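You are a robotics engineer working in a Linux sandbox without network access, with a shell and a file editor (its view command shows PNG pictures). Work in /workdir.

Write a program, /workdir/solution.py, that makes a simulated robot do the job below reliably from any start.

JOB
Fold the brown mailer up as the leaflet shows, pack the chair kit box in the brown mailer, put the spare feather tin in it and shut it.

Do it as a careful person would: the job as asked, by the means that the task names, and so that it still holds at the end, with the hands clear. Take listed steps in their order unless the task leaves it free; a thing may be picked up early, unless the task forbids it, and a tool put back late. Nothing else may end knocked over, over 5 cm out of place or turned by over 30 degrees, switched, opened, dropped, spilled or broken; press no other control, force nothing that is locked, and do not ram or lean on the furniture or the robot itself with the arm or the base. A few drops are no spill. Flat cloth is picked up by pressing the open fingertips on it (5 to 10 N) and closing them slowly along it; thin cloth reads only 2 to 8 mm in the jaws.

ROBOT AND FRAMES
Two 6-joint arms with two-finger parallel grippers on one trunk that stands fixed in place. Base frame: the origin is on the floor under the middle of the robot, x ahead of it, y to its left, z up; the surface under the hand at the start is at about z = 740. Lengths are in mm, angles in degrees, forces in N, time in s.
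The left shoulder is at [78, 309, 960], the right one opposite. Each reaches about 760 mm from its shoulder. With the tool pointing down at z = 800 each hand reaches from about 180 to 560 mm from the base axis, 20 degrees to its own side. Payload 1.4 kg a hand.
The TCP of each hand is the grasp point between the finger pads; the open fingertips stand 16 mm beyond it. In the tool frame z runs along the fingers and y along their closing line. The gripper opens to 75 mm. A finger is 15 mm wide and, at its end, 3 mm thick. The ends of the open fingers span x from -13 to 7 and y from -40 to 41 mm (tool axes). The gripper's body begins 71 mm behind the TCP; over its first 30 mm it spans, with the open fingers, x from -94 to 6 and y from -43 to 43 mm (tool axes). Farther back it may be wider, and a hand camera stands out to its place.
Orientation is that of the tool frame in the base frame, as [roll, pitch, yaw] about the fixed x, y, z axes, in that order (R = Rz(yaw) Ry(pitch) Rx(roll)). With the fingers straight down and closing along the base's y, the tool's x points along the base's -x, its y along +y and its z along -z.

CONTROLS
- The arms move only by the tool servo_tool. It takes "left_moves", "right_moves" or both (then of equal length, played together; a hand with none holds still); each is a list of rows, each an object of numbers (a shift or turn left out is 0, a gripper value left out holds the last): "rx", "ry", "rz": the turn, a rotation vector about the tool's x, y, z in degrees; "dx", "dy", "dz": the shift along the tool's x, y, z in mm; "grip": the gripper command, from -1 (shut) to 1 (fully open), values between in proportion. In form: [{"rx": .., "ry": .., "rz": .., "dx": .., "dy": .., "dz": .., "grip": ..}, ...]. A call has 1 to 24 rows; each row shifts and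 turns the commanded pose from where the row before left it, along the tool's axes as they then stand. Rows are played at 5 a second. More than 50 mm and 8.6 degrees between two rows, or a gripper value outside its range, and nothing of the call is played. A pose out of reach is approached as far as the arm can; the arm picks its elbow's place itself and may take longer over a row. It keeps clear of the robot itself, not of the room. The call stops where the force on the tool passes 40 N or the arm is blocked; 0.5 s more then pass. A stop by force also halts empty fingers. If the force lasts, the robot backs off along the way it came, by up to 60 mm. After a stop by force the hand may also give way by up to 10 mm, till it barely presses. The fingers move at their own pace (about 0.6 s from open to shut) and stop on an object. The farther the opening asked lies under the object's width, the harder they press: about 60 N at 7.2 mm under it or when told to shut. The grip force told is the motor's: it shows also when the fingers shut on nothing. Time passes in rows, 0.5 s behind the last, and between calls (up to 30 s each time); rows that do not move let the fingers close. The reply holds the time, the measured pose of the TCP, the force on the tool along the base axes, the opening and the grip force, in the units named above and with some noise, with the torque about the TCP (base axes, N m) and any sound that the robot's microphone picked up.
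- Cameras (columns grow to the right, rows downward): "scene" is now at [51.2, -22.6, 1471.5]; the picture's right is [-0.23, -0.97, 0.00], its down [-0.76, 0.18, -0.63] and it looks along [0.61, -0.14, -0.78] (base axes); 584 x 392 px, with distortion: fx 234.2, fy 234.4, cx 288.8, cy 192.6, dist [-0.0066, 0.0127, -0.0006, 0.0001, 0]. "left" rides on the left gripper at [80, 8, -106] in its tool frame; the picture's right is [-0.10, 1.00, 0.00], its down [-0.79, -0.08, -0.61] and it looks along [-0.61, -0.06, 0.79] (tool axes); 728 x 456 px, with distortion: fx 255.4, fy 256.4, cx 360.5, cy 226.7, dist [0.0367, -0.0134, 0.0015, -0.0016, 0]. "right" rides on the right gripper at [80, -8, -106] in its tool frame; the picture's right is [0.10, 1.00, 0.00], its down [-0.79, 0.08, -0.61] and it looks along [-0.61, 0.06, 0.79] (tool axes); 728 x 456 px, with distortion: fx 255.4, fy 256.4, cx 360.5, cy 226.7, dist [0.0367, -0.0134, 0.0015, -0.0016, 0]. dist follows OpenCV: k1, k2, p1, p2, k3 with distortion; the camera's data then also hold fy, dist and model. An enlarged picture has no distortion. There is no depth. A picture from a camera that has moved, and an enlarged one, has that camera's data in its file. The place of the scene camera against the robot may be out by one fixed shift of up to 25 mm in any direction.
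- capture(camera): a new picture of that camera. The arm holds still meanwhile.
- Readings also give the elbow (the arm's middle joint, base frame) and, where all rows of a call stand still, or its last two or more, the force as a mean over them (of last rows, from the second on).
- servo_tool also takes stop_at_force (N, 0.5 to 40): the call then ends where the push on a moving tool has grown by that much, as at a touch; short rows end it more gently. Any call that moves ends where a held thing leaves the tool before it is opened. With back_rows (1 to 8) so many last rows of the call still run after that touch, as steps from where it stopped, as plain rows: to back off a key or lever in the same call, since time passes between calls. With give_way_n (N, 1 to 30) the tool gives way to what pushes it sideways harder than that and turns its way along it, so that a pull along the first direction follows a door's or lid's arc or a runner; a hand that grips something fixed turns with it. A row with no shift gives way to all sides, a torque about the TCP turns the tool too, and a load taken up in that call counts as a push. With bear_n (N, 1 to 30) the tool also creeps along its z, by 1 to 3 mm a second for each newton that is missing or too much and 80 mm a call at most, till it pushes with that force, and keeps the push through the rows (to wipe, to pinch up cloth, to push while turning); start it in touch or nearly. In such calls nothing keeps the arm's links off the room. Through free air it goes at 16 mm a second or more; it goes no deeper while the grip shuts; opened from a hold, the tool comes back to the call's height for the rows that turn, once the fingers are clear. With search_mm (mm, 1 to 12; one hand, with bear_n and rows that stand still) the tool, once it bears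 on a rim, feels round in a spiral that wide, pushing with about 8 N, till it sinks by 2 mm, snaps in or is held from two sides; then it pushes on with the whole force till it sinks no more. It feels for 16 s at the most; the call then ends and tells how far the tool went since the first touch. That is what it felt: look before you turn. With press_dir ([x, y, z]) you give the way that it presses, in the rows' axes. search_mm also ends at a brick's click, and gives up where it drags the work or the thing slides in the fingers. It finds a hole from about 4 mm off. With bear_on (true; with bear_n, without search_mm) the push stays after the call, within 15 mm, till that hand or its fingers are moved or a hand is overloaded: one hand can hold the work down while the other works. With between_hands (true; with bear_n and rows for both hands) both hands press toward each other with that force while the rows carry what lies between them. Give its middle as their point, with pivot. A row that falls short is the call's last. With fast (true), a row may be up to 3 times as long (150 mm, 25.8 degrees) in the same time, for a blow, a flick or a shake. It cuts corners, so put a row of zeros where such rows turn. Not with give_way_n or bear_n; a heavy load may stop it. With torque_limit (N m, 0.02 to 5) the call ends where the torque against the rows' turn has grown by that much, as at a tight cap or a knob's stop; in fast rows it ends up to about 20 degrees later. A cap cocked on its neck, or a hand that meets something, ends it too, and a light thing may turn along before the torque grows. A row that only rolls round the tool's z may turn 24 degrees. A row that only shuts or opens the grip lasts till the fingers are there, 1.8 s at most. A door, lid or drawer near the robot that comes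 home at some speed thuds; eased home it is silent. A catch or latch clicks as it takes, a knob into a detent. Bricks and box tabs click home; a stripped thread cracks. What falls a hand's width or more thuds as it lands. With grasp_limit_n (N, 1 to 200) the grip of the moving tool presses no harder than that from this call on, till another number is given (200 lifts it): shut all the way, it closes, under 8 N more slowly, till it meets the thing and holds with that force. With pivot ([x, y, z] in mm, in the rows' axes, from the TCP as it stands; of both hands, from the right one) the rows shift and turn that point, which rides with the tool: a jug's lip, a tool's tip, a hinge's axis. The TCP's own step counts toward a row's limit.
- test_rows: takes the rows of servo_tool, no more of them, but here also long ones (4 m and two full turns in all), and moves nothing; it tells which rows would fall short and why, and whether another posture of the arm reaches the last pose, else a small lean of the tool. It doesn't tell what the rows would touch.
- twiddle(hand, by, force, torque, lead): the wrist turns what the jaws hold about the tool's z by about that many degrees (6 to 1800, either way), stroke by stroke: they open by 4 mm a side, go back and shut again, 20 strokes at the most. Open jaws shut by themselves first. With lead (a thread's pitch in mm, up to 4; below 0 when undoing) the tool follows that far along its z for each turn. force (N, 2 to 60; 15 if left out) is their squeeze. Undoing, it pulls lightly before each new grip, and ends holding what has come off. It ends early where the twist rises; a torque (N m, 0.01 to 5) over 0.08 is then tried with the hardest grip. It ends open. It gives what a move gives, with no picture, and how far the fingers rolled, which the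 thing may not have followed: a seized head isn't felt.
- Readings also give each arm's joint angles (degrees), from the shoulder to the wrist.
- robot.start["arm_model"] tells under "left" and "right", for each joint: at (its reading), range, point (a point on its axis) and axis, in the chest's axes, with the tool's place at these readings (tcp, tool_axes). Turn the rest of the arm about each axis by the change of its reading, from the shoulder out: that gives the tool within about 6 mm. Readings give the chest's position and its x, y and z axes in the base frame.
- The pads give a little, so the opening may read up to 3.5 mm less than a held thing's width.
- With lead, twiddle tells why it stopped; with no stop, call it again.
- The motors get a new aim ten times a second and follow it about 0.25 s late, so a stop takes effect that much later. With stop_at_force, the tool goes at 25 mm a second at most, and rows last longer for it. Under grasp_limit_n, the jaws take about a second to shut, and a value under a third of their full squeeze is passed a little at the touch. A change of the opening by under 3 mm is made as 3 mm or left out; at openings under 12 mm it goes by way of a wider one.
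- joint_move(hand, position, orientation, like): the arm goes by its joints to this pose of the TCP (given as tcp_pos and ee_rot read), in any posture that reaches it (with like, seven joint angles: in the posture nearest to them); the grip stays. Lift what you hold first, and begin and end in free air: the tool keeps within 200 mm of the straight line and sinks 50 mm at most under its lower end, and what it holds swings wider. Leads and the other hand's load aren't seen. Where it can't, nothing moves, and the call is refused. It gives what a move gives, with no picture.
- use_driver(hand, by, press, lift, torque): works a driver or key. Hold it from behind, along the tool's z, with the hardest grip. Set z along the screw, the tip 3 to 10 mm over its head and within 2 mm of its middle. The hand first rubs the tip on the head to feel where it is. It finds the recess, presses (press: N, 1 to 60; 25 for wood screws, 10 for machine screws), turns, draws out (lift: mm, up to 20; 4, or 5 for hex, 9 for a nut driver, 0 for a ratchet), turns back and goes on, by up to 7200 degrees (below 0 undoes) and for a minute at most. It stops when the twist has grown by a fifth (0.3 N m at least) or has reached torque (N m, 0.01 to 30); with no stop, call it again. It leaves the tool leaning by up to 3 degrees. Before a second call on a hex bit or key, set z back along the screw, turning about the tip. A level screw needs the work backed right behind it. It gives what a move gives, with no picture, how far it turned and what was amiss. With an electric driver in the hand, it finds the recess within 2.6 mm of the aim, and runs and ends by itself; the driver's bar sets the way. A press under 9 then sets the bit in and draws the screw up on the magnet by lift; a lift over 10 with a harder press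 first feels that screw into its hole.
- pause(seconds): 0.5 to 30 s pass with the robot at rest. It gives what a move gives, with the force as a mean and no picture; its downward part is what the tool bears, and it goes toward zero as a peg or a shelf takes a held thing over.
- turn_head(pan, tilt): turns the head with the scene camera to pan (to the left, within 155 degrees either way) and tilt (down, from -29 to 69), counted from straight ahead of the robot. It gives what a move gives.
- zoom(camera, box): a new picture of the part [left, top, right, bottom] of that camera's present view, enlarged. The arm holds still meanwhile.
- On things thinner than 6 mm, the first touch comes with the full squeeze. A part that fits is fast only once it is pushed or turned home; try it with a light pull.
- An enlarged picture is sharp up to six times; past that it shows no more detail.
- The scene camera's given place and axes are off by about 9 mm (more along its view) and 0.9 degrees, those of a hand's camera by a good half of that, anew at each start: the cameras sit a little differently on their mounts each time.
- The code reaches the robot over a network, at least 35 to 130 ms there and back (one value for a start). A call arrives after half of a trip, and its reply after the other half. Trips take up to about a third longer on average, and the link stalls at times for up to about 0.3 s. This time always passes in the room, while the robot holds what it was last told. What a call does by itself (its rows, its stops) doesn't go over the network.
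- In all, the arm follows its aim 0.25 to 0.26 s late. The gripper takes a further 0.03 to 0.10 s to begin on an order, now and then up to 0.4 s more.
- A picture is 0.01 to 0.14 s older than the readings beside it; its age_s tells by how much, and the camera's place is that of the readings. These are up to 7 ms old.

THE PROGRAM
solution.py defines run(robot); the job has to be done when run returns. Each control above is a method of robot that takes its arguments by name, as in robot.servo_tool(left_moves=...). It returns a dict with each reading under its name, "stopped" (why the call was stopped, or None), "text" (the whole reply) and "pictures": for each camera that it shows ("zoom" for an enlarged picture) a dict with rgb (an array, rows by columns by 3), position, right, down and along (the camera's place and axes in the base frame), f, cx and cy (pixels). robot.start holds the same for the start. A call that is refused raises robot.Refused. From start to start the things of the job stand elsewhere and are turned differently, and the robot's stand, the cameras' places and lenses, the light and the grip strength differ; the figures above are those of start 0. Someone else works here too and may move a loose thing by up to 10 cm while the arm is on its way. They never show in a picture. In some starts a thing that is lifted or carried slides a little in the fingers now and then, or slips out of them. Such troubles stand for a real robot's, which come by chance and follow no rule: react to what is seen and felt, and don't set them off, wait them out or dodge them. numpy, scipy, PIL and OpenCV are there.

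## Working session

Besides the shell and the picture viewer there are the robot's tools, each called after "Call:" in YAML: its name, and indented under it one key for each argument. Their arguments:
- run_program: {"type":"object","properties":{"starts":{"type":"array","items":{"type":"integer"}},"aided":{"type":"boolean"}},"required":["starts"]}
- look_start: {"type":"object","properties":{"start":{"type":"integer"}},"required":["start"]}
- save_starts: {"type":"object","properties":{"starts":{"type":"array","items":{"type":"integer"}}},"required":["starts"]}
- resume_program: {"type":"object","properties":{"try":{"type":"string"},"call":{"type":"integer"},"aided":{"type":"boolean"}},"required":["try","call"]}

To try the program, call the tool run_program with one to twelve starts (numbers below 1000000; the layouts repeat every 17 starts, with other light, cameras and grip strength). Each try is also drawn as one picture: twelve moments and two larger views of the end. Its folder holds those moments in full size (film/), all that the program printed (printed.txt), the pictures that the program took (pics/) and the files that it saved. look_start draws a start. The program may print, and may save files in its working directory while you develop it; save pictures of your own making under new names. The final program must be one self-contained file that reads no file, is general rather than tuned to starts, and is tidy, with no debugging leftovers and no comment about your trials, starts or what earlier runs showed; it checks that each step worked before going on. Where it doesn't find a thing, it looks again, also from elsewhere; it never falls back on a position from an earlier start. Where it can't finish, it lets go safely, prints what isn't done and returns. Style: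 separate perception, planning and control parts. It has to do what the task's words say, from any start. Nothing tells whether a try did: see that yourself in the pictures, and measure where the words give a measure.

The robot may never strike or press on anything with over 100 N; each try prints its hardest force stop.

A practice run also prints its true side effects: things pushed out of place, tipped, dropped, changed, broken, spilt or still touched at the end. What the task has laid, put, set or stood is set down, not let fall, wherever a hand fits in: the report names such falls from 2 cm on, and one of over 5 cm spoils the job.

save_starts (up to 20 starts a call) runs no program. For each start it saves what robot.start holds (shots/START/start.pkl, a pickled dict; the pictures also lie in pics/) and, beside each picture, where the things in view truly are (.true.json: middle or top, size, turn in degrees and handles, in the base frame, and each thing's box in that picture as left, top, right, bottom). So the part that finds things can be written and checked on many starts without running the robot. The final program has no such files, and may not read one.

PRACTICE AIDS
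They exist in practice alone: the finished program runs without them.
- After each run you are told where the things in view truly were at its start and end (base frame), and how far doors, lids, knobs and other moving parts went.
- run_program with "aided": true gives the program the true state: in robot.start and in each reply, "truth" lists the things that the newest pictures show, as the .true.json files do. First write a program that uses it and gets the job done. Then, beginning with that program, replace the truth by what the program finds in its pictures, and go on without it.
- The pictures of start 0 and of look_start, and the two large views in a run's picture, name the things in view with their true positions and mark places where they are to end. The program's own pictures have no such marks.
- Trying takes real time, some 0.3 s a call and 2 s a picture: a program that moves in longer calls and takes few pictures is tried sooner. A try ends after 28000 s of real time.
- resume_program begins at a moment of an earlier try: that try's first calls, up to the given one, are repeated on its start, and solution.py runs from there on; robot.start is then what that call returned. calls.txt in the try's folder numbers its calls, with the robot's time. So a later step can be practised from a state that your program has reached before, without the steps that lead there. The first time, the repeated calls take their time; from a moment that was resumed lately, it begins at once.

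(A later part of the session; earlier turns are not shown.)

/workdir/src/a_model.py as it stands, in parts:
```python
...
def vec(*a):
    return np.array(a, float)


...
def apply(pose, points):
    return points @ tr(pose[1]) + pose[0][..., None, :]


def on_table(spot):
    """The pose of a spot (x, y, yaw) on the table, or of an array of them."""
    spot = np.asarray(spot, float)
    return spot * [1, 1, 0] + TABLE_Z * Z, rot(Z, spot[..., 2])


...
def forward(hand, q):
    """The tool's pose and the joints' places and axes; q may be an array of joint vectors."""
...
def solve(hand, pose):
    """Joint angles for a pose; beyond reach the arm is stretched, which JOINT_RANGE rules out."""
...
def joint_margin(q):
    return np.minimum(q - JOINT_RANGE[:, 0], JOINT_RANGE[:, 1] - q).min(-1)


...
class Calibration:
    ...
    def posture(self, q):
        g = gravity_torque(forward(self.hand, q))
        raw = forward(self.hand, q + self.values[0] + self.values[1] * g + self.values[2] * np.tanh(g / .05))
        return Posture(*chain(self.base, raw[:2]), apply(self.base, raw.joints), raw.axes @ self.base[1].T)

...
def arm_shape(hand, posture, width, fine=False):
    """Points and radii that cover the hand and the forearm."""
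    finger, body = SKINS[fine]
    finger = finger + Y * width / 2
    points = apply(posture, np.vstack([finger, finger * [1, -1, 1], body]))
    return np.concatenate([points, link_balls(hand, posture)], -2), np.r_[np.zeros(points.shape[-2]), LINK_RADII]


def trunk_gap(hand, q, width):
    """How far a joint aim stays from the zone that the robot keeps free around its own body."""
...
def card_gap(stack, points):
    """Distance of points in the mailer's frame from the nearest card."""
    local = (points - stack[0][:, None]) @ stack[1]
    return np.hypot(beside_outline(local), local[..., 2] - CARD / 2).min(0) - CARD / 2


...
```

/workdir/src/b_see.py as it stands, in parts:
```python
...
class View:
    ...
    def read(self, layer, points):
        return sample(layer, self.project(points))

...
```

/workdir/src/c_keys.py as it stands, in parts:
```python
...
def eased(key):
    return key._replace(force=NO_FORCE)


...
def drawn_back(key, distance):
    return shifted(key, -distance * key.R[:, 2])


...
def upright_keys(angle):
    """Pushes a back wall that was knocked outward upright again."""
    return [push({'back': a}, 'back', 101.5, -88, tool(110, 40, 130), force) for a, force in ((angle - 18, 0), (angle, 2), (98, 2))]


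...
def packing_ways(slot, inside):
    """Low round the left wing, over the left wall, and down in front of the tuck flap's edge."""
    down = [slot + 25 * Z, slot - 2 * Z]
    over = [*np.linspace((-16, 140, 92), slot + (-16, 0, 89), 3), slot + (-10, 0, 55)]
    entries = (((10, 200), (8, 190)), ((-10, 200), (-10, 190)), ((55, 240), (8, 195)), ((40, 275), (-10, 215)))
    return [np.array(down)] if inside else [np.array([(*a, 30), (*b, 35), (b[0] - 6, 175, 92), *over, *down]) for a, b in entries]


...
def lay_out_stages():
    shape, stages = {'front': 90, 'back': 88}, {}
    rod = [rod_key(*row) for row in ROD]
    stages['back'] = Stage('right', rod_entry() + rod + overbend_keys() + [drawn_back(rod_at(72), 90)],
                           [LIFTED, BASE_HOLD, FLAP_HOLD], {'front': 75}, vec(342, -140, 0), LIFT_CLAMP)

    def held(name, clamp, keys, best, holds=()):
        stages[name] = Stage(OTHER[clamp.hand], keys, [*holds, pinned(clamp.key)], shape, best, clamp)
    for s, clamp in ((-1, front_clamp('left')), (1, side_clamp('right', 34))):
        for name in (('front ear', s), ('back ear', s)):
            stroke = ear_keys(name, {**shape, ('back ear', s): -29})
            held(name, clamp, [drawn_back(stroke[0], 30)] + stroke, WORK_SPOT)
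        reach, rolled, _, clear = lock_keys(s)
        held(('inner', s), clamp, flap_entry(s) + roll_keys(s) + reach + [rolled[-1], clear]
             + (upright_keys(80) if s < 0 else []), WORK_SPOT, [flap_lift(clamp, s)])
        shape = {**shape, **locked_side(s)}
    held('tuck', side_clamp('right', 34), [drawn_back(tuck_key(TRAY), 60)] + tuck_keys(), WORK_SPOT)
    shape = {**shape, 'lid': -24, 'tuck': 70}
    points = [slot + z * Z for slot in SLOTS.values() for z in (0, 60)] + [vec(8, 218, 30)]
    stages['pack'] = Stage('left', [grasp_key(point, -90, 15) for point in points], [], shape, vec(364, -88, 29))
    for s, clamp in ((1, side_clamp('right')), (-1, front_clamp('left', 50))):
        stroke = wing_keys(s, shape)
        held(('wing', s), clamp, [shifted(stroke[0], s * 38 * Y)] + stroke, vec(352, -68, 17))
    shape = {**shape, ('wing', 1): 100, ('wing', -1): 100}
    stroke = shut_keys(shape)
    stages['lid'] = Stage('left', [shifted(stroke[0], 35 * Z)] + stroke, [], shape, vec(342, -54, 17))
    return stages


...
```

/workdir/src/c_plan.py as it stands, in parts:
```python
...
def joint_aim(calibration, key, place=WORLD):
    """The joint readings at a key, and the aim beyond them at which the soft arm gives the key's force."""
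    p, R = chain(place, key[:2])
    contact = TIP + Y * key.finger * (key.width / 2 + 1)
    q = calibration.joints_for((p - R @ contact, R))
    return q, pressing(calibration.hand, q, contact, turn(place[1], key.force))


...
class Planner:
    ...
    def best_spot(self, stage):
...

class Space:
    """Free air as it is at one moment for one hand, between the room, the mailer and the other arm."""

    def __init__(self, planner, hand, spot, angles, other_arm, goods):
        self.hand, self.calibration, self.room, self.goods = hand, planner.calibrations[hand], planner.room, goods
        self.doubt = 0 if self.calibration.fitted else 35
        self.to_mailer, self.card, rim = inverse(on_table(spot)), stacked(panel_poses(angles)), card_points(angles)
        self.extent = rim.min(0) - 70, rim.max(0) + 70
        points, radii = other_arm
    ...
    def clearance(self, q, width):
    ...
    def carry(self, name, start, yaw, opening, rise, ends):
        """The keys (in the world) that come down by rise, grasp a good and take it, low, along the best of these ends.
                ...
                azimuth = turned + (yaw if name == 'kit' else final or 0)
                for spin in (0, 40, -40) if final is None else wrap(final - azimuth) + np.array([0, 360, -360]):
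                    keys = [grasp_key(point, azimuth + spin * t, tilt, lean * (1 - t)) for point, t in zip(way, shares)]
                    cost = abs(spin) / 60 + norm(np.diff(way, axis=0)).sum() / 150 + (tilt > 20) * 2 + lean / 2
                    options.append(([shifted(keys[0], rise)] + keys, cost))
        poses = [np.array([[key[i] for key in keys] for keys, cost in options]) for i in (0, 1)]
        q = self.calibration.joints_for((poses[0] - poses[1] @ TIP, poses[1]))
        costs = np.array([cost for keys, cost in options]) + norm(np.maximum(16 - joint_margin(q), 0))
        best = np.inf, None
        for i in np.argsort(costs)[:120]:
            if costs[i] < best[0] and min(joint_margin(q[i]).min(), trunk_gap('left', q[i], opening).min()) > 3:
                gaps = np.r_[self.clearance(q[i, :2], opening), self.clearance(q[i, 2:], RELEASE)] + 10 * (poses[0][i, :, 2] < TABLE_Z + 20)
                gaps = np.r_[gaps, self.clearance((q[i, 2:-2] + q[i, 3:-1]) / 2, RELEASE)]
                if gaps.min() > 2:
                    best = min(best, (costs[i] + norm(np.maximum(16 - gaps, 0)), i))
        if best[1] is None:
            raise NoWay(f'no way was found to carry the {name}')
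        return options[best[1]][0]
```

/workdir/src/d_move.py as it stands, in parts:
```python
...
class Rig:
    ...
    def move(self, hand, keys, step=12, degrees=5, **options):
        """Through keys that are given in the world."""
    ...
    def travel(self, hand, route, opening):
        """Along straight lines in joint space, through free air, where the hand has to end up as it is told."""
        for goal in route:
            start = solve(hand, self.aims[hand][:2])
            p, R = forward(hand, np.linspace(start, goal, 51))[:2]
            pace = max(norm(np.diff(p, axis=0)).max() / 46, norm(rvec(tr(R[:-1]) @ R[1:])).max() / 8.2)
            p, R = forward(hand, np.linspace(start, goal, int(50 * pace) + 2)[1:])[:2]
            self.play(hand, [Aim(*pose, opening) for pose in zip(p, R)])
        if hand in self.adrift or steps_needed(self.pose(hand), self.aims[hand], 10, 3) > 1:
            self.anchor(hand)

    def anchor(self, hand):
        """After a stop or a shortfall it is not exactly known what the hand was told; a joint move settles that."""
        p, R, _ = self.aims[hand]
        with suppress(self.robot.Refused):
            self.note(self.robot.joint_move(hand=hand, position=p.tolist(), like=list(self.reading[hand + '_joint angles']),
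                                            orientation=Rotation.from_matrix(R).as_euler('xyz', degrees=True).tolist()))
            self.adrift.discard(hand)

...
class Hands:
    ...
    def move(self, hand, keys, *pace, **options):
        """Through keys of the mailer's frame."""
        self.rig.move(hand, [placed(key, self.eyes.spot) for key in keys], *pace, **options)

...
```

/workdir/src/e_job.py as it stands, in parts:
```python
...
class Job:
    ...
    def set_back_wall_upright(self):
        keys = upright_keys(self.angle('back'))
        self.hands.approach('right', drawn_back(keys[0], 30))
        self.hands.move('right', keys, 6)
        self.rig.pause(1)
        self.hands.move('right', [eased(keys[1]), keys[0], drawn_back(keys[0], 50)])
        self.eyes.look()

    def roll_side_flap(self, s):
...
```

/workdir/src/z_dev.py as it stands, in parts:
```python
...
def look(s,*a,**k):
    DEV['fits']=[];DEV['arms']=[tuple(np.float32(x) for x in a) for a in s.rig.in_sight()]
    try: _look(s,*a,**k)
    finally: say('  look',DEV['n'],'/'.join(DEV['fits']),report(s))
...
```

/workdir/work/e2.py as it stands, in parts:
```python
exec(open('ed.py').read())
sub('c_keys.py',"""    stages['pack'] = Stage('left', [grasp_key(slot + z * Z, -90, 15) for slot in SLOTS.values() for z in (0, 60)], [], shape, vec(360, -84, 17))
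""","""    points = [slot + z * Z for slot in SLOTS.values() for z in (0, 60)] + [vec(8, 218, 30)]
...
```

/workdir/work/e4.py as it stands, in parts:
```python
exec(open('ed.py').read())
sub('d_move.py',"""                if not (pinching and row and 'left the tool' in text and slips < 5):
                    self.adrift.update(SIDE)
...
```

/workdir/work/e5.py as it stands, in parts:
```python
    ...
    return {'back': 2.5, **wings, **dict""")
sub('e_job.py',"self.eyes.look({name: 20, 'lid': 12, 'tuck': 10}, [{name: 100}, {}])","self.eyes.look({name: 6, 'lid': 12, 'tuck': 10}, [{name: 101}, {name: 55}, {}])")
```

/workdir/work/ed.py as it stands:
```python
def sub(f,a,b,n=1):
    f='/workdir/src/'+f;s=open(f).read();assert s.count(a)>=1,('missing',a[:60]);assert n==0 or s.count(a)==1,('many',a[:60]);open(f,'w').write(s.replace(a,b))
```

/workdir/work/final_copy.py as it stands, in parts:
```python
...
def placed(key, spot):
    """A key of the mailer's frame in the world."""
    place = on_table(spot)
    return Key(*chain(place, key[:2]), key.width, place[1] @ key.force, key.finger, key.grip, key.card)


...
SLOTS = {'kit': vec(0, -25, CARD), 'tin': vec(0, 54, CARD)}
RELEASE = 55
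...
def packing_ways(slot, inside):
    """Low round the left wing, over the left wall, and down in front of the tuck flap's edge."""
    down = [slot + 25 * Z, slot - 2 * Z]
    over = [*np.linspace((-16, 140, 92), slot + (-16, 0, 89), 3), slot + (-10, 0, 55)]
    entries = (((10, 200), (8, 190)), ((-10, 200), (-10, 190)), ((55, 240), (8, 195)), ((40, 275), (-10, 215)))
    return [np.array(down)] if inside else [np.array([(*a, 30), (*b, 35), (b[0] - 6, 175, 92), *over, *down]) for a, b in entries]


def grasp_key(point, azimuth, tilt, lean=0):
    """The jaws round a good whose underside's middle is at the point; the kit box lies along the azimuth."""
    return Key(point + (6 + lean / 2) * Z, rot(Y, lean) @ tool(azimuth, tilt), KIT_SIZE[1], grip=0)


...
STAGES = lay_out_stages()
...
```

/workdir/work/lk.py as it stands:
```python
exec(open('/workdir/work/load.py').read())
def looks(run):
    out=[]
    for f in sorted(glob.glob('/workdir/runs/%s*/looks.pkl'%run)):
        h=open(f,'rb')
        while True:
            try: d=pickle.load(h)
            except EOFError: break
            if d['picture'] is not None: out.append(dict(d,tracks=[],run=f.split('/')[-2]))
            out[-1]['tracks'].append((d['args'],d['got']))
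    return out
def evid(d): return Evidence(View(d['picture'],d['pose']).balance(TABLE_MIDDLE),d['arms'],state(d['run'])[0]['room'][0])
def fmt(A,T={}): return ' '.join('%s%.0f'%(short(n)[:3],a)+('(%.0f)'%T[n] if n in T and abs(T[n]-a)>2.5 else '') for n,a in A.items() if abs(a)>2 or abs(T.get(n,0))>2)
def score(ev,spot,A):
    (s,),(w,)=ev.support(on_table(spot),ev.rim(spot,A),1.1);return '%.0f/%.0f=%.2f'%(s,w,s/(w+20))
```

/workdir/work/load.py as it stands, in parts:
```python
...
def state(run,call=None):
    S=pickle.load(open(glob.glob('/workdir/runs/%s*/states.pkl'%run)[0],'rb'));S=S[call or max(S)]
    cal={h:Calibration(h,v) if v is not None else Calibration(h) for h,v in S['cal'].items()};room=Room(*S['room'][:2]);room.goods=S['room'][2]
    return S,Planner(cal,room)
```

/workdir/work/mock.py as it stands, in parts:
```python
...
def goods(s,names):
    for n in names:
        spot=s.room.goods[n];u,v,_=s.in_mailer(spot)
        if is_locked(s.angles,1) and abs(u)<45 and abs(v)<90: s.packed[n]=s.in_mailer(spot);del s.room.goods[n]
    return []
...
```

View /workdir/work/m1.png

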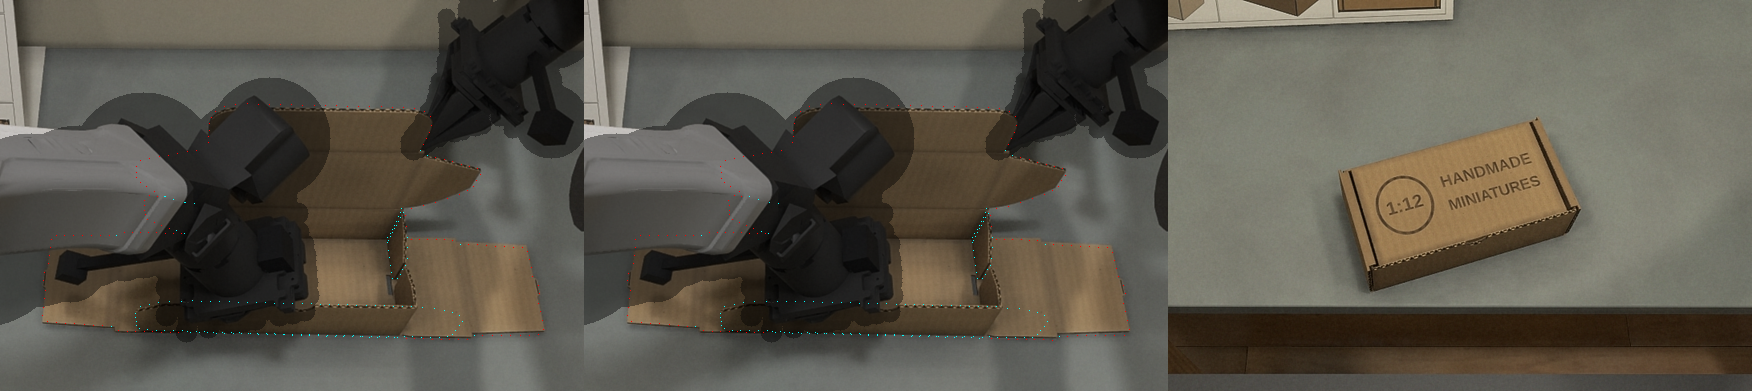

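```bash
cd /workdir/work; cat > t1.py <<'E'
exec(open('lk.py').read())
S,P=state('108_start51',283)
print(S['spot'],S['room'],S['cal']['left'][[0,4]],P.best_spot(STAGES['pack']),S['angles']['lid'],S['angles']['tuck'])
far=(np.array([[100,-600,1000.]]*3),np.array([0,0,10.]))
src=open('/workdir/src/c_plan.py').read();a=src.index('class Space');code=src[a:].replace("        best = np.inf, None\n","""        best = np.inf, None
        for i in np.argsort(costs)[:5]: print(round(costs[i],1),joint_margin(q[i]).min().round(),'tg',trunk_gap('left', q[i], opening).round()[6:14],'\\ncl',self.clearance(q[i],RELEASE).round(),self.clearance((q[i, 2:-2] + q[i, 3:-1]) / 2, RELEASE).round(),self.clearance(q[i, :2], opening).round())
""");exec(code)
spot=S['spot'];name='kit'
sp=Space(P,'left',spot,S['angles'],far,[g for g in P.room.goods if g!=name])
try:
    g=P.room.goods[name];k=sp.carry(name,on_table(g)[0],g[2],75,70*Z,[(apply(on_table(spot),w),spot[2]-90) for w in packing_ways(SLOTS[name],False)]);print('ok')
except NoWay as e: print(e)
E
timeout 200 python t1.py
```

```text
[354.4 -85.4  33.8] (array([ 307.8, -597.8]), array([613.8, 234.2,   3. ]), {'kit': array([471.8, 298.2, -18. ]), 'tin': array([357.8, 256.2,   0. ])}) [[ 0.   0.5 -0.4  0.6  1.3 -1.2]
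 [ 3.7 -1.3  3.8  0.1 -1.2  0.2]] [361. -89.  32.] -23.45 65.19999999999999
5.3 28.0 tg [83. 61. 40. 22. 26. 48. 52. 93.] 
cl [75.  5. 35. 35. 26. 18. 23. -1.  2. 11. 14. 20. 17. 16. 18.  9. 12.  1.] [35. 32. 28. 22. -0.  2. -0. 13. 25. 14. 16. 16. 15. 12.] [75.  5.]
5.4 27.0 tg [92. 71. 52. 34. 23. 48. 52. 93.] 
cl [75.  5. 35. 35. 21. 21. 16. 19. 17. 18. 15. 20. 17. 16. 18.  9. 12.  1.] [35. 34. 19. 16. 18. 13. 21.  2. 26. 14. 16. 16. 15. 12.] [75.  5.]
5.4 28.0 tg [74. 50. 28.  5. 11. 34. 52. 93.] 
cl [75.  5. 35. 35. 27. 16. 12.  3. -0. 17. 23. 32. 17. 16. 18.  9. 12.  1.] [35. 29. 23. 26. -0.  4.  7. 20. 32. 21. 16. 16. 15. 12.] [75.  5.]
5.6 18.0 tg [74. 52. 47.  6. -3. 34. 52. 93.] 
cl [75.  5. 35. 35. 16. 16. 16. 21. 34. 16.  9. 32. 17. 16. 18.  9. 12.  1.] [35. 28. 16. 16. 16. 29. 31. 17. 26. 21. 16. 16. 15. 12.] [75.  5.]
7.3 19.0 tg [63. 41. 19. -2.  2. 41. 45. 79.] 
cl [73.  3. 33. 33. 25. 17. 26. 10. 10.  2.  6. 39. 24. 16. 16.  9. 10.  1.] [34. 31. 28. 21.  7. 24.  5.  4. 25. 27. 17. 16. 13. 11.] [73.  3.]
no way was found to carry the kit
```

```bash
cd /workdir/work; cat > t1.py <<'E'
exec(open('lk.py').read())
S,P=state('108_start51',283)
far=(np.array([[100,-600,1000.]]*3),np.array([0,0,10.]))
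spot=S['spot'];us=np.arange(-10,131,10)
sp=Space(P,'left',spot,{**S['angles'],'lid':-22},far,[])
for az,tilt in ((-90,15),(-90,28)):
  print(az,tilt,us)
  for v in range(280,170,-10):
    q=np.array([joint_aim(P.calibrations['left'],placed(grasp_key(vec(u,v,30),az,tilt),spot))[0] for u in us])
    pts,rad=arm_shape('left',P.calibrations['left'].posture(q),55,True);loc=apply(sp.to_mailer,pts)
    c=(card_gap(sp.card,loc.reshape(-1,3)).reshape(len(q),-1)-rad).min(-1)
    print(v,' '.join('%3.0f'%x for x in c),'| trunk',' '.join('%3.0f'%x for x in trunk_gap('left',q,55)[:8]))
E
timeout 200 python t1.py
```

```text
-90 15 [-10   0  10  20  30  40  50  60  70  80  90 100 110 120 130]
280  65  61  59  58  57  57  57  58  61  61  58  58  57  57  57 | trunk -23 -20 -14  -5   3  11  14  19
270  57  52  49  48  47  47  47  48  51  51  49  48  47  47  47 | trunk -20 -17  -8   0   9  13  18  23
260  49  43  40  38  37  37  37  39  41  41  39  38  37  37  37 | trunk -20 -11  -3   6  12  16  21  28
250  41  35  30  28  27  27  27  29  31  31  29  28  28  27  27 | trunk -14  -6   3  11  15  20  26  32
240  36  28  22  18  17  17  17  20  21  21  20  18  18  18  17 | trunk  -9  -0   8  13  18  24  30  37
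230  32  23  15   9   8   7   7  13  11  11  13   8   8   8   8 | trunk  -3   5  12  16  22  28  35  42
220  31  22  12   3   3  -1   1   6   3   3   6   0  -1   2   4 | trunk   2  11  15  20  26  32  40  47
210  30  20  11   2  -0  -1   1   4   0  -0   5  -1  -1  -0   2 | trunk   8  14  18  24  30  37  45  52
200  29  19  10   1  -0  -1   0   3  -0  -1   5  -1  -1  -0   0 | trunk  13  17  22  28  35  42  50  57
190  28  19   9   1  -1  -1  -1   2  -0  -1   3  -1  -1  -1  -1 | trunk  15  20  26  33  40  47  55  63
180  27  18   9  -1  -1  -1  -1   2  -1  -1   2  -1  -1  -1  -1 | trunk  19  24  31  37  45  52  60  68
-90 28 [-10   0  10  20  30  40  50  60  70  80  90 100 110 120 130]
280  87  84  80  79  79  79  79  79  81  82  80  79  79  79  79 | trunk -28 -26 -21 -20 -20 -20 -12  -4
270  78  75  71  69  69  69  69  69  71  73  70  69  69  69  69 | trunk -26 -24 -20 -20 -20 -15  -7   2
260  70  65  61  59  59  59  59  59  61  63  60  59  59  59  59 | trunk -26 -19 -20 -20 -18 -10  -1   7
250  61  56  52  49  49  49  49  49  52  54  51  49  49  49  49 | trunk -22 -19 -19 -20 -13  -4   4  13
240  54  48  43  40  39  39  39  39  43  46  41  39  39  39  39 | trunk -19 -19 -19 -16  -7   1  10  18
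230  47  40  34  30  29  29  29  30  34  38  32  29  29  29  29 | trunk -19 -19 -19 -10  -2   7  15  24
220  41  34  26  21  19  19  19  20  26  30  24  20  19  19  19 | trunk -19 -19 -13  -5   4  12  21  29
210  38  29  20  13   9   9   9  12  19  23  18  11   9   9   9 | trunk -19 -16  -8   1   9  18  26  35
200  36  26  18   9   1   1   2   6  16  17  15   6   3   2   1 | trunk -19 -11  -2   6  15  23  32  40
190  34  25  16   6  -1   0  -0   5  12  13  12   4   1  -1  -1 | trunk -13  -5   3  12  20  29  37  46
180  32  23  13   4  -1  -0  -1   5   9   9   8  -0   0  -1  -1 | trunk  -8   1   9  17  26  34  43  51
```

```bash
cd /workdir/work; cat > e6.py <<'E'
exec(open('ed.py').read())
sub('c_keys.py',"""    entries = (((10, 200), (8, 190)), ((-10, 200), (-10, 190)), ((55, 240), (8, 195)), ((40, 275), (-10, 215)))
    return [np.array(down)] if inside else [np.array([(*a, 30), (*b, 35), (b[0] - 6, 175, 92), *over, *down]) for a, b in entries]
""","""    lane = [(130, 250, 30), (45, 244, 30), (21, 234, 30), (6, 218, 30), (3, 190, 35)]
    ways = [[lane[max(i, entry)] for i in range(len(lane))] + [(0, 175, 92), *over, *down] for entry in range(len(lane))]
    return np.array([down] if inside else ways)
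""")
sub('c_keys.py',"[vec(8, 218, 30)]","[vec(6, 218, 30)]")
sub('c_plan.py',"""            if costs[i] < best[0] and min(joint_margin(q[i]).min(), trunk_gap('left', q[i], opening).min()) > 3:
""","""            if costs[i] < best[0] and min(*joint_margin(q[i]), *trunk_gap('left', q[i, :2], opening), *trunk_gap('left', q[i], RELEASE)) > 3:
""")
# upright
sub('e_job.py',"""        self.hands.move('right', [eased(keys[1]), keys[0], drawn_back(keys[0], 50)])
        self.eyes.look()
""","""        behind = upright_keys(96)[0]
        self.hands.move('right', [behind, drawn_back(behind, 45)])
        self.eyes.look({}, [{'back': 92}, {}])
""")
sub('c_keys.py',"+ (upright_keys(80) if s < 0 else [])","+ ([drawn_back(upright_keys(80)[0], 30)] + upright_keys(80) if s < 0 else [])")
# travel anchors first; recovery is repeated
sub('d_move.py',"""        for goal in route:
            start = solve(hand, self.aims[hand][:2])
            p, R = forward(hand, np.linspace(start, goal, 51))""","""        for goal in route:
            if hand in self.adrift:
                self.anchor(hand)
            start = solve(hand, self.aims[hand][:2])
            p, R = forward(hand, np.linspace(start, goal, 51))""")
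E
python e6.py; sed -n '/def travel/,/def back_off/p' ../src/d_move.py
```

```text
    def travel(self, hand, route, opening):
        """Along straight lines in joint space, through free air, where the hand has to end up as it is told."""
        for goal in route:
            if hand in self.adrift:
                self.anchor(hand)
            start = solve(hand, self.aims[hand][:2])
            p, R = forward(hand, np.linspace(start, goal, 51))[:2]
            pace = max(norm(np.diff(p, axis=0)).max() / 46, norm(rvec(tr(R[:-1]) @ R[1:])).max() / 8.2)
            p, R = forward(hand, np.linspace(start, goal, int(50 * pace) + 2)[1:])[:2]
            self.play(hand, [Aim(*pose, opening) for pose in zip(p, R)])
        if hand in self.adrift or steps_needed(self.pose(hand), self.aims[hand], 10, 3) > 1:
            self.anchor(hand)

    def anchor(self, hand):
        """After a stop or a shortfall it is not exactly known what the hand was told; a joint move settles that."""
        p, R, _ = self.aims[hand]
        with suppress(self.robot.Refused):
            self.note(self.robot.joint_move(hand=hand, position=p.tolist(), like=list(self.reading[hand + '_joint angles']),
                                            orientation=Rotation.from_matrix(R).as_euler('xyz', degrees=True).tolist()))
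            self.adrift.discard(hand)

    def stow(self, hand):
        """From the start, before anything is known of the room: towards the shoulder, then out of the camera's view."""
        (p, R), centre = self.pose(hand), shoulder(hand)
        out = (p - centre) * [1, 1, 0]
        near = centre + out * min(1, 270 / norm(out)) + (max(p[2], 990) - centre[2]) * Z
        self.travel(hand, [solve(hand, (near, R)), PARKED[hand]], 75)

    def back_off(self, hand):
```

```bash
cd /workdir; ls; wc -l src/*; cat build.sh; cat src/d_move.py
```

```text
brief.sh
build.sh
log.sh
pics
runs
s.sh
shots
solution.py
src
start0
work
   422 src/a_model.py
   363 src/b_see.py
   124 src/b_zeyes.py
   372 src/c_keys.py
   275 src/c_plan.py
   355 src/d_move.py
   284 src/e_job.py
   143 src/z_dev.py
  2338 total
#!/bin/bash
# usage: build.sh            -> final;   build.sh "dict(until=3)" -> dev
cd /workdir
python - "$1" <<'P'
import glob,sys
s='\n\n\n'.join(open(f).read().strip('\n') for f in sorted(glob.glob('src/[a-e]_*.py')))+'\n'
if sys.argv[1]: s+=open('src/z_dev.py').read()+'\n'+(sys.argv[1] if 'CFG' in sys.argv[1] else 'CFG = '+sys.argv[1])+'\n'
open('solution.py','w').write(s);compile(s,'solution.py','exec')
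P


# ======================================================================================
# Control
# ======================================================================================

Aim = namedtuple('Aim', 'p R opening')


def row_between(a, b):
    values = np.r_[a.R.T @ (b.p - a.p), rvec(a.R.T @ b.R), np.clip(b.opening / 37.5 - 1, -1, 1)]
    return dict(zip(('dx', 'dy', 'dz', 'rx', 'ry', 'rz', 'grip'), values.tolist()))


def straight(a, b, step, degrees):
    n = steps_needed(a, b, step, degrees)
    return [Aim(*between(a, b, k / n), a.opening + (b.opening - a.opening) * k / n) for k in range(1, n + 1)]


class Rig:
    """Turns keys into rows. Rows are relative, so it keeps what each hand was last told."""

    def __init__(self, robot):
        self.robot, self.reading, self.clicks, self.adrift = robot, robot.start, 0, set()
        self.calibrations = {hand: Calibration(hand) for hand in SIDE}
        self.aims = {hand: Aim(*self.pose(hand), self.width(hand)) for hand in SIDE}

    def pose(self, hand):
        return vec(*self.reading[hand + '_tcp_pos']), Rotation.from_euler('xyz', self.reading[hand + '_ee_rot'], degrees=True).as_matrix()

    def width(self, hand):
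        return self.reading[hand + '_width']

    def posture(self, hand):
        return self.calibrations[hand].posture(solve(hand, self.pose(hand)))

    def shape(self, hand):
        return arm_shape(hand, self.posture(hand), self.width(hand), True)

    def in_sight(self):
        """Points and radii that cover what the scene camera sees of the robot."""
        upper_arms = [(np.linspace(*self.posture(hand).joints[1:3], 9), np.full(9, 40)) for hand in SIDE]
        return [*map(self.shape, SIDE), *upper_arms, (apply(self.calibrations['right'].base, PLATE), np.full(len(PLATE), 8))]

    def note(self, reply):
        self.reading = reply
        self.clicks += bool(re.search(r'heard.*click', reply['text']))
        return reply['text']

    def pause(self, seconds):
        self.note(self.robot.pause(seconds=seconds))

    def play(self, hand, aims, pinching=False, slips=0, **options):
        """Plays the aims; card that slips out of a mere pinch is no reason to give up."""
        while aims:
            batch, aims = aims[:24], aims[24:]
            rows = [row_between(a, b) for a, b in zip([self.aims[hand]] + batch, batch)]
            text = self.note(self.robot.servo_tool(**{hand + '_moves': rows}, **options))
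            self.aims[hand] = batch[-1]
            if self.reading['stopped']:
                holding, row = self.aims[OTHER[hand]], re.search(r'stopped in row (\d+)', text)
                self.aims = {h: Aim(*self.pose(h), min(self.aims[h].opening, self.width(h)) if h == hand else holding.opening) for h in SIDE}
                self.adrift.update(SIDE)
                if not (pinching and row and 'left the tool' in text and slips < 5):
                    raise Trouble(f'the {hand} hand was stopped: {self.reading["stopped"]}')
                slips, rest = slips + 1, batch[int(row.group(1)) - 1:] + aims
                self.play(OTHER[hand], straight(self.aims[OTHER[hand]], holding, 10, 5), True, slips)
                aims = straight(self.aims[hand]._replace(opening=rest[0].opening), rest[0], 9, 5) + rest[1:]
            elif 'out of reach' in text:
                p, R = self.pose(hand)
                self.aims[hand] = Aim(batch[-1].p if 'short by 0.0 mm' in text else p, R, batch[-1].opening)
                self.adrift.add(hand)
                if aims or steps_needed(self.aims[hand], batch[-1], 25, 10) > 1:
                    raise Trouble(f'the {hand} hand fell short')

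    def move(self, hand, keys, step=12, degrees=5, **options):
        """Through keys that are given in the world."""
        aims = [self.aims[hand]]
        for key in spread(list(keys), step, degrees):
            q = np.clip(joint_aim(self.calibrations[hand], key)[1], *JOINT_RANGE.T)
            aim = Aim(*forward(hand, q)[:2], asked_opening(key))
            aims += straight(aims[-1], aim, 1.4 * step, 1.4 * degrees)
        self.play(hand, aims[1:], **options)

    def grip(self, hand, openings, **options):
        self.play(hand, [self.aims[hand]._replace(opening=opening) for opening in openings], **options)
        return self.width(hand)

    def travel(self, hand, route, opening):
        """Along straight lines in joint space, through free air, where the hand has to end up as it is told."""
        for goal in route:
            if hand in self.adrift:
                self.anchor(hand)
            start = solve(hand, self.aims[hand][:2])
            p, R = forward(hand, np.linspace(start, goal, 51))[:2]
            pace = max(norm(np.diff(p, axis=0)).max() / 46, norm(rvec(tr(R[:-1]) @ R[1:])).max() / 8.2)
            p, R = forward(hand, np.linspace(start, goal, int(50 * pace) + 2)[1:])[:2]
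            self.play(hand, [Aim(*pose, opening) for pose in zip(p, R)])
        if hand in self.adrift or steps_needed(self.pose(hand), self.aims[hand], 10, 3) > 1:
            self.anchor(hand)

    def anchor(self, hand):
        """After a stop or a shortfall it is not exactly known what the hand was told; a joint move settles that."""
        p, R, _ = self.aims[hand]
        with suppress(self.robot.Refused):
            self.note(self.robot.joint_move(hand=hand, position=p.tolist(), like=list(self.reading[hand + '_joint angles']),
                                            orientation=Rotation.from_matrix(R).as_euler('xyz', degrees=True).tolist()))
            self.adrift.discard(hand)

    def stow(self, hand):
        """From the start, before anything is known of the room: towards the shoulder, then out of the camera's view."""
        (p, R), centre = self.pose(hand), shoulder(hand)
        out = (p - centre) * [1, 1, 0]
        near = centre + out * min(1, 270 / norm(out)) + (max(p[2], 990) - centre[2]) * Z
        self.travel(hand, [solve(hand, (near, R)), PARKED[hand]], 75)

    def back_off(self, hand):
        """Out of whatever touch the hand is in: the load off, the fingers a little wider, and back the way they point."""
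        p, R = self.pose(hand)
        width = self.width(hand)
        opening = min(75, width + 22) if width > 1 else 0
        aims = straight(self.aims[hand], Aim(p, R, self.aims[hand].opening), 12, 5) + [Aim(p, R, opening)] * 4
        self.play(hand, aims + straight(aims[-1], Aim(p - 60 * R[:, 2] + 15 * Z, R, opening), 15, 5), pinching=True)


Hold = namedtuple('Hold', 'clamp spot angles')


class Hands:
    """What all steps need: ways through free air, a hold on the mailer, and putting it and the goods where they suit."""

    def __init__(self, rig, eyes):
        self.rig, self.eyes = rig, eyes
        self.planner = Planner(rig.calibrations, eyes.room)
        self.random = np.random.default_rng(0)
        self.hold = None

    def move(self, hand, keys, *pace, **options):
        """Through keys of the mailer's frame."""
        self.rig.move(hand, [placed(key, self.eyes.spot) for key in keys], *pace, **options)

    def move_hold(self, keys, *pace):
        self.rig.move(self.hold.clamp.hand, [placed(key, self.hold.spot) for key in keys], *pace)

    def space(self, hand, but=None):
        goods = [name for name in self.eyes.room.goods if name != but]
        return Space(self.planner, hand, self.eyes.spot, self.eyes.angles, self.rig.shape(OTHER[hand]), goods)

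    def go(self, hand, q, opening):
        start = solve(hand, self.rig.aims[hand][:2])
        self.rig.travel(hand, self.space(hand).route(start, q, max(opening, self.rig.width(hand)), self.random), opening)

    def go_to(self, hand, key):
        self.go(hand, joint_aim(self.rig.calibrations[hand], placed(key, self.eyes.spot))[0], key.width)

    def approach(self, hand, key):
        """Goes to a key; a mailer that no hand holds is then checked to be still in its place."""
        spot = self.eyes.spot
        self.go_to(hand, key)
        if not self.hold:
            self.eyes.look()
            if apart(spot, self.eyes.spot) > 14:
                raise Trouble('the mailer has moved')

    def parked(self, hand):
        return np.abs(solve(hand, self.rig.aims[hand][:2]) - PARKED[hand]).max() < 4

    def park(self, *hands):
        for hand in hands:
            if not self.parked(hand):
                self.go(hand, PARKED[hand], self.rig.aims[hand].opening)

    def calibrate(self, hand):
        spot, sightings = self.eyes.spot, []
        for q in self.planner.viewpoints(hand, self.eyes.mounts[hand], spot, self.random):
            if len(sightings) < SIGHTINGS:
                self.go(hand, q, 75)
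                with suppress(Trouble):
                    sightings.append(self.eyes.sighting(hand))
        self.park(hand)
        self.eyes.look()
        if apart(spot, self.eyes.spot) > 6 or len(sightings) < SIGHTINGS - 3:
            raise Trouble('the blank has moved, or was seen too seldom')
        calibration, misfit = fit_calibration(hand, sightings)
        if np.median(misfit) > 2:
            raise Trouble('the sightings disagree')
        self.rig.calibrations[hand] = calibration
        self.centre_world()

    def centre_world(self):
        """Shifts the world frame onto the frame of the arms, in which the working places are given."""
        fitted = [calibration for calibration in self.rig.calibrations.values() if calibration.fitted]
        shift = np.mean([calibration.values[4, :3] for calibration in fitted], 0) * [-1, -1, 0]
        self.rig.calibrations.update({calibration.hand: calibration.shifted(shift) for calibration in fitted})
        self.eyes.shift_world(shift)

    # ------------------------------------------------------------ holding and moving the mailer

    def let_go(self):
        if self.hold:
            above, astride = clamp_entry(self.hold.clamp, self.hold.angles)
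            self.move_hold([self.hold.clamp.key, astride, above], 14)
            if not any(is_locked(self.eyes.angles, s) for s in (1, -1)):
                self.eyes.angles['front'] = self.hold.angles['front']
            self.hold = None

    def stand_clear(self):
        """Both hands away from the table, and a new look at all that is on it."""
        if not all(map(self.parked, SIDE)):
            self.let_go()
            self.park(*SIDE)
            self.eyes.look(spring=10)
            self.eyes.look_at_goods(list(self.eyes.room.goods))

    def take(self, clamp):
        if self.hold and self.hold.clamp == clamp:
            return
        self.stand_clear()
        above, astride = clamp_entry(clamp, self.eyes.angles)
        self.approach(clamp.hand, above)
        self.hold = Hold(clamp, self.eyes.spot, dict(self.eyes.angles))
        self.move(clamp.hand, [above, astride, clamp.key], 14, grasp_limit_n=40)
        if not 1 < self.rig.grip(clamp.hand, [clamp.key.width + 13] * 4 + [0] * 4) < clamp.key.width + 5:
            raise Trouble('the fingers missed the wall')
        self.move_hold([pinned(clamp.key)], 5)
        if clamp.wall == 'front':
            self.eyes.angles['front'] = 90
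        self.eyes.look()

    def carry(self, end):
        """Takes the held mailer to a spot, just off the table."""
        key, start = self.hold.clamp.key, self.hold.spot
        goal = start + end - self.eyes.spot
        way = [placed(shifted(key, 10 * Z), spot) for spot in np.linspace(start, goal, int(apart(start, goal) / 20) + 2)]
        self.rig.move(self.hold.clamp.hand, [placed(key, start)] + way + [placed(k, goal) for k in (key, pinned(key))], 20, 4)
        self.hold, self.eyes.spot = self.hold._replace(spot=goal), end
        self.eyes.look({name: reach for name, reach in springy(self.eyes.angles, 6).items() if name != 'front'})

    def prepare(self, stage, but=None):
        """Puts the mailer where the stage has room, the goods (but one) out of its way, and the holding hand in its place."""
        planner, best, carried = self.planner, self.planner.best_spot(stage), 0
        for _ in range(9):
            spot, shape, held = self.eyes.spot, self.eyes.angles, self.hold and self.hold.clamp
            clamp, end = None, spot
            if not planner.will_do(stage, spot, best, carried):
                locked = [side_clamp('right')] if is_locked(shape, -1) else []
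                clamp, end = planner.carries([c for c in (held, stage.clamp) if c] + locked + FRONT_CLAMPS, shape, spot, best)[0]
            goods = planner.in_the_way(lambda names: planner.margin(stage, best if clamp else spot, set(names) - {but}))
            if clamp:
                goods += planner.in_the_way(lambda names: planner.leg_margin(clamp.hand, [clamp.key], shape, spot, end, names))
            if goods:
                self.set_aside(goods[0])
            elif clamp:
                self.take(clamp)
                self.park(OTHER[clamp.hand])
                self.carry(end)
                carried += end is best
            elif held == stage.clamp:
                return
            elif stage.clamp:
                self.take(stage.clamp)
            else:
                self.stand_clear()
        raise Trouble('the mailer could not be put in place')

    def place_blank(self):
        """Slides the flat blank under two fingertips till a hand can get at its front wall; gives the stance for that."""
        planner = self.planner
        for _ in range(10):
            spot, shape = self.eyes.spot, self.eyes.angles
            stance, goal = planner.front_wall_place(spot)
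            goods = planner.in_the_way(lambda names: planner.margin(front_wall_stage(stance), goal, names))
            distance = norm(goal - spot)
            if distance > 0:
                way = (goal - spot) / distance
                end = spot + way * min(1.2 * distance + 8, 110)
                hand, key = planner.drag(shape, spot, end)
                goods += planner.in_the_way(lambda names: planner.leg_margin(hand, [key], shape, spot, end, names))
            if goods:
                self.set_aside(goods[0])
            elif distance == 0:
                self.park(OTHER[stance.hand])
                return stance
            else:
                self.park(OTHER[hand])
                self.approach(hand, shifted(key, 30 * Z))
                pull = [placed(key, at)._replace(force=key.force + 3 * way) for at in (self.eyes.spot, end)]
                lift = [placed(k, end) for k in (key, shifted(key, 3 * Z), shifted(key, 60 * Z))]
                self.rig.move(hand, [placed(k, self.eyes.spot) for k in touch_down(key)] + pull + lift, 9)
                self.eyes.spot = spot + 0.7 * (end - spot)
                self.eyes.look(reach=40)
        raise Trouble('the blank could not be slid into place')

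    # ------------------------------------------------------------ the goods

    def way_out(self):
        """Up from the mailer's floor to where the open hand is in front of the tuck flap's edge."""
        return rot(Z, self.eyes.spot[2]) @ (-20, 0, 85)

    def pick_up(self, name, ends):
        """Grasps a good with the left hand; gives the keys that take it on to the best of these ends."""
        eyes = self.eyes
        point, yaw = eyes.good_place(name)
        opening, rise = (RELEASE + 2, self.way_out()) if name in eyes.packed else (75, 70 * Z)
        above, *keys = self.space('left', name).carry(name, point, yaw, opening, rise, ends)
        self.go('left', joint_aim(self.rig.calibrations['left'], opened(above, opening))[0], opening)
        seen = eyes.good_near(eyes.hand_view('left')[0], name, point, 14)
        turned = 0 if seen is None or name == 'tin' else wrap(seen[2] - yaw, 180)
        if seen is None or abs(turned) > 12:
            raise Trouble(f'the {name} is not where it was')
        grasp, lift = (tipped(key, rot(Z, turned), point, (seen - point) * [1, 1, 0]) for key in keys[:2])
        self.rig.move('left', [shifted(opened(grasp, opening), 35 * Z), opened(grasp, opening)], 14)
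        eyes.packed.pop(name, None)
        eyes.room.goods[name] = seen
        if abs(self.rig.grip('left', [0] * 6, grasp_limit_n=GRIP_FORCE[name]) - SIZES[name][1] + 1) > 4:
            raise Trouble(f'the {name} is not in the fingers')
        return [lift] + keys[2:]

    def transfer(self, name, ends):
        """Takes a good to the best of these ends, sets it down there and looks where it has come to lie."""
        *way, last = self.pick_up(name, ends)
        self.rig.move('left', way + [shifted(last, 18 * Z)], 20)
        self.rig.move('left', [last], 4)
        self.rig.grip('left', [RELEASE] * 3)
        self.rig.move('left', [shifted(opened(last, RELEASE), rise) for rise in (35 * Z, self.way_out())], 15)
        self.eyes.room.goods[name] = vec(*last.p[:2], np.degrees(np.arctan2(*last.R[1::-1, 0])))
        self.stand_clear()

    def set_aside(self, name):
        """The kit box needs the most room, so it goes first if it has to go at all."""
        self.stand_clear()
        stage = STAGES['inner', 1]
        if 'kit' in self.planner.in_the_way(partial(self.planner.margin, stage, self.planner.best_spot(stage))):
            name = 'kit'
        self.transfer(name, [([point + 30 * Z, point - 2 * Z], None) for point in self.planner.parking_places(name)])
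        self.planner.parked.add(name)

    def recover(self, outcomes):
        """Frees both hands, the working one first, and looks at everything anew, with guesses at what came of the step."""
        holder = self.hold and self.hold.clamp.hand
        for hand in sorted(SIDE, key=lambda hand: hand == holder):
            with suppress(Trouble):
                if hand == holder:
                    self.let_go()
                elif not self.parked(hand):
                    self.rig.back_off(hand)
        if self.hold:
            self.hold = None
            with suppress(Trouble):
                self.rig.back_off(holder)
        with suppress(Trouble):
            self.eyes.look({}, [{}, *outcomes], spring=40)
        self.park(*SIDE)
        self.eyes.look({}, [{}, *outcomes], spring=40)
        self.eyes.look_at_goods(list(self.eyes.room.goods))
```

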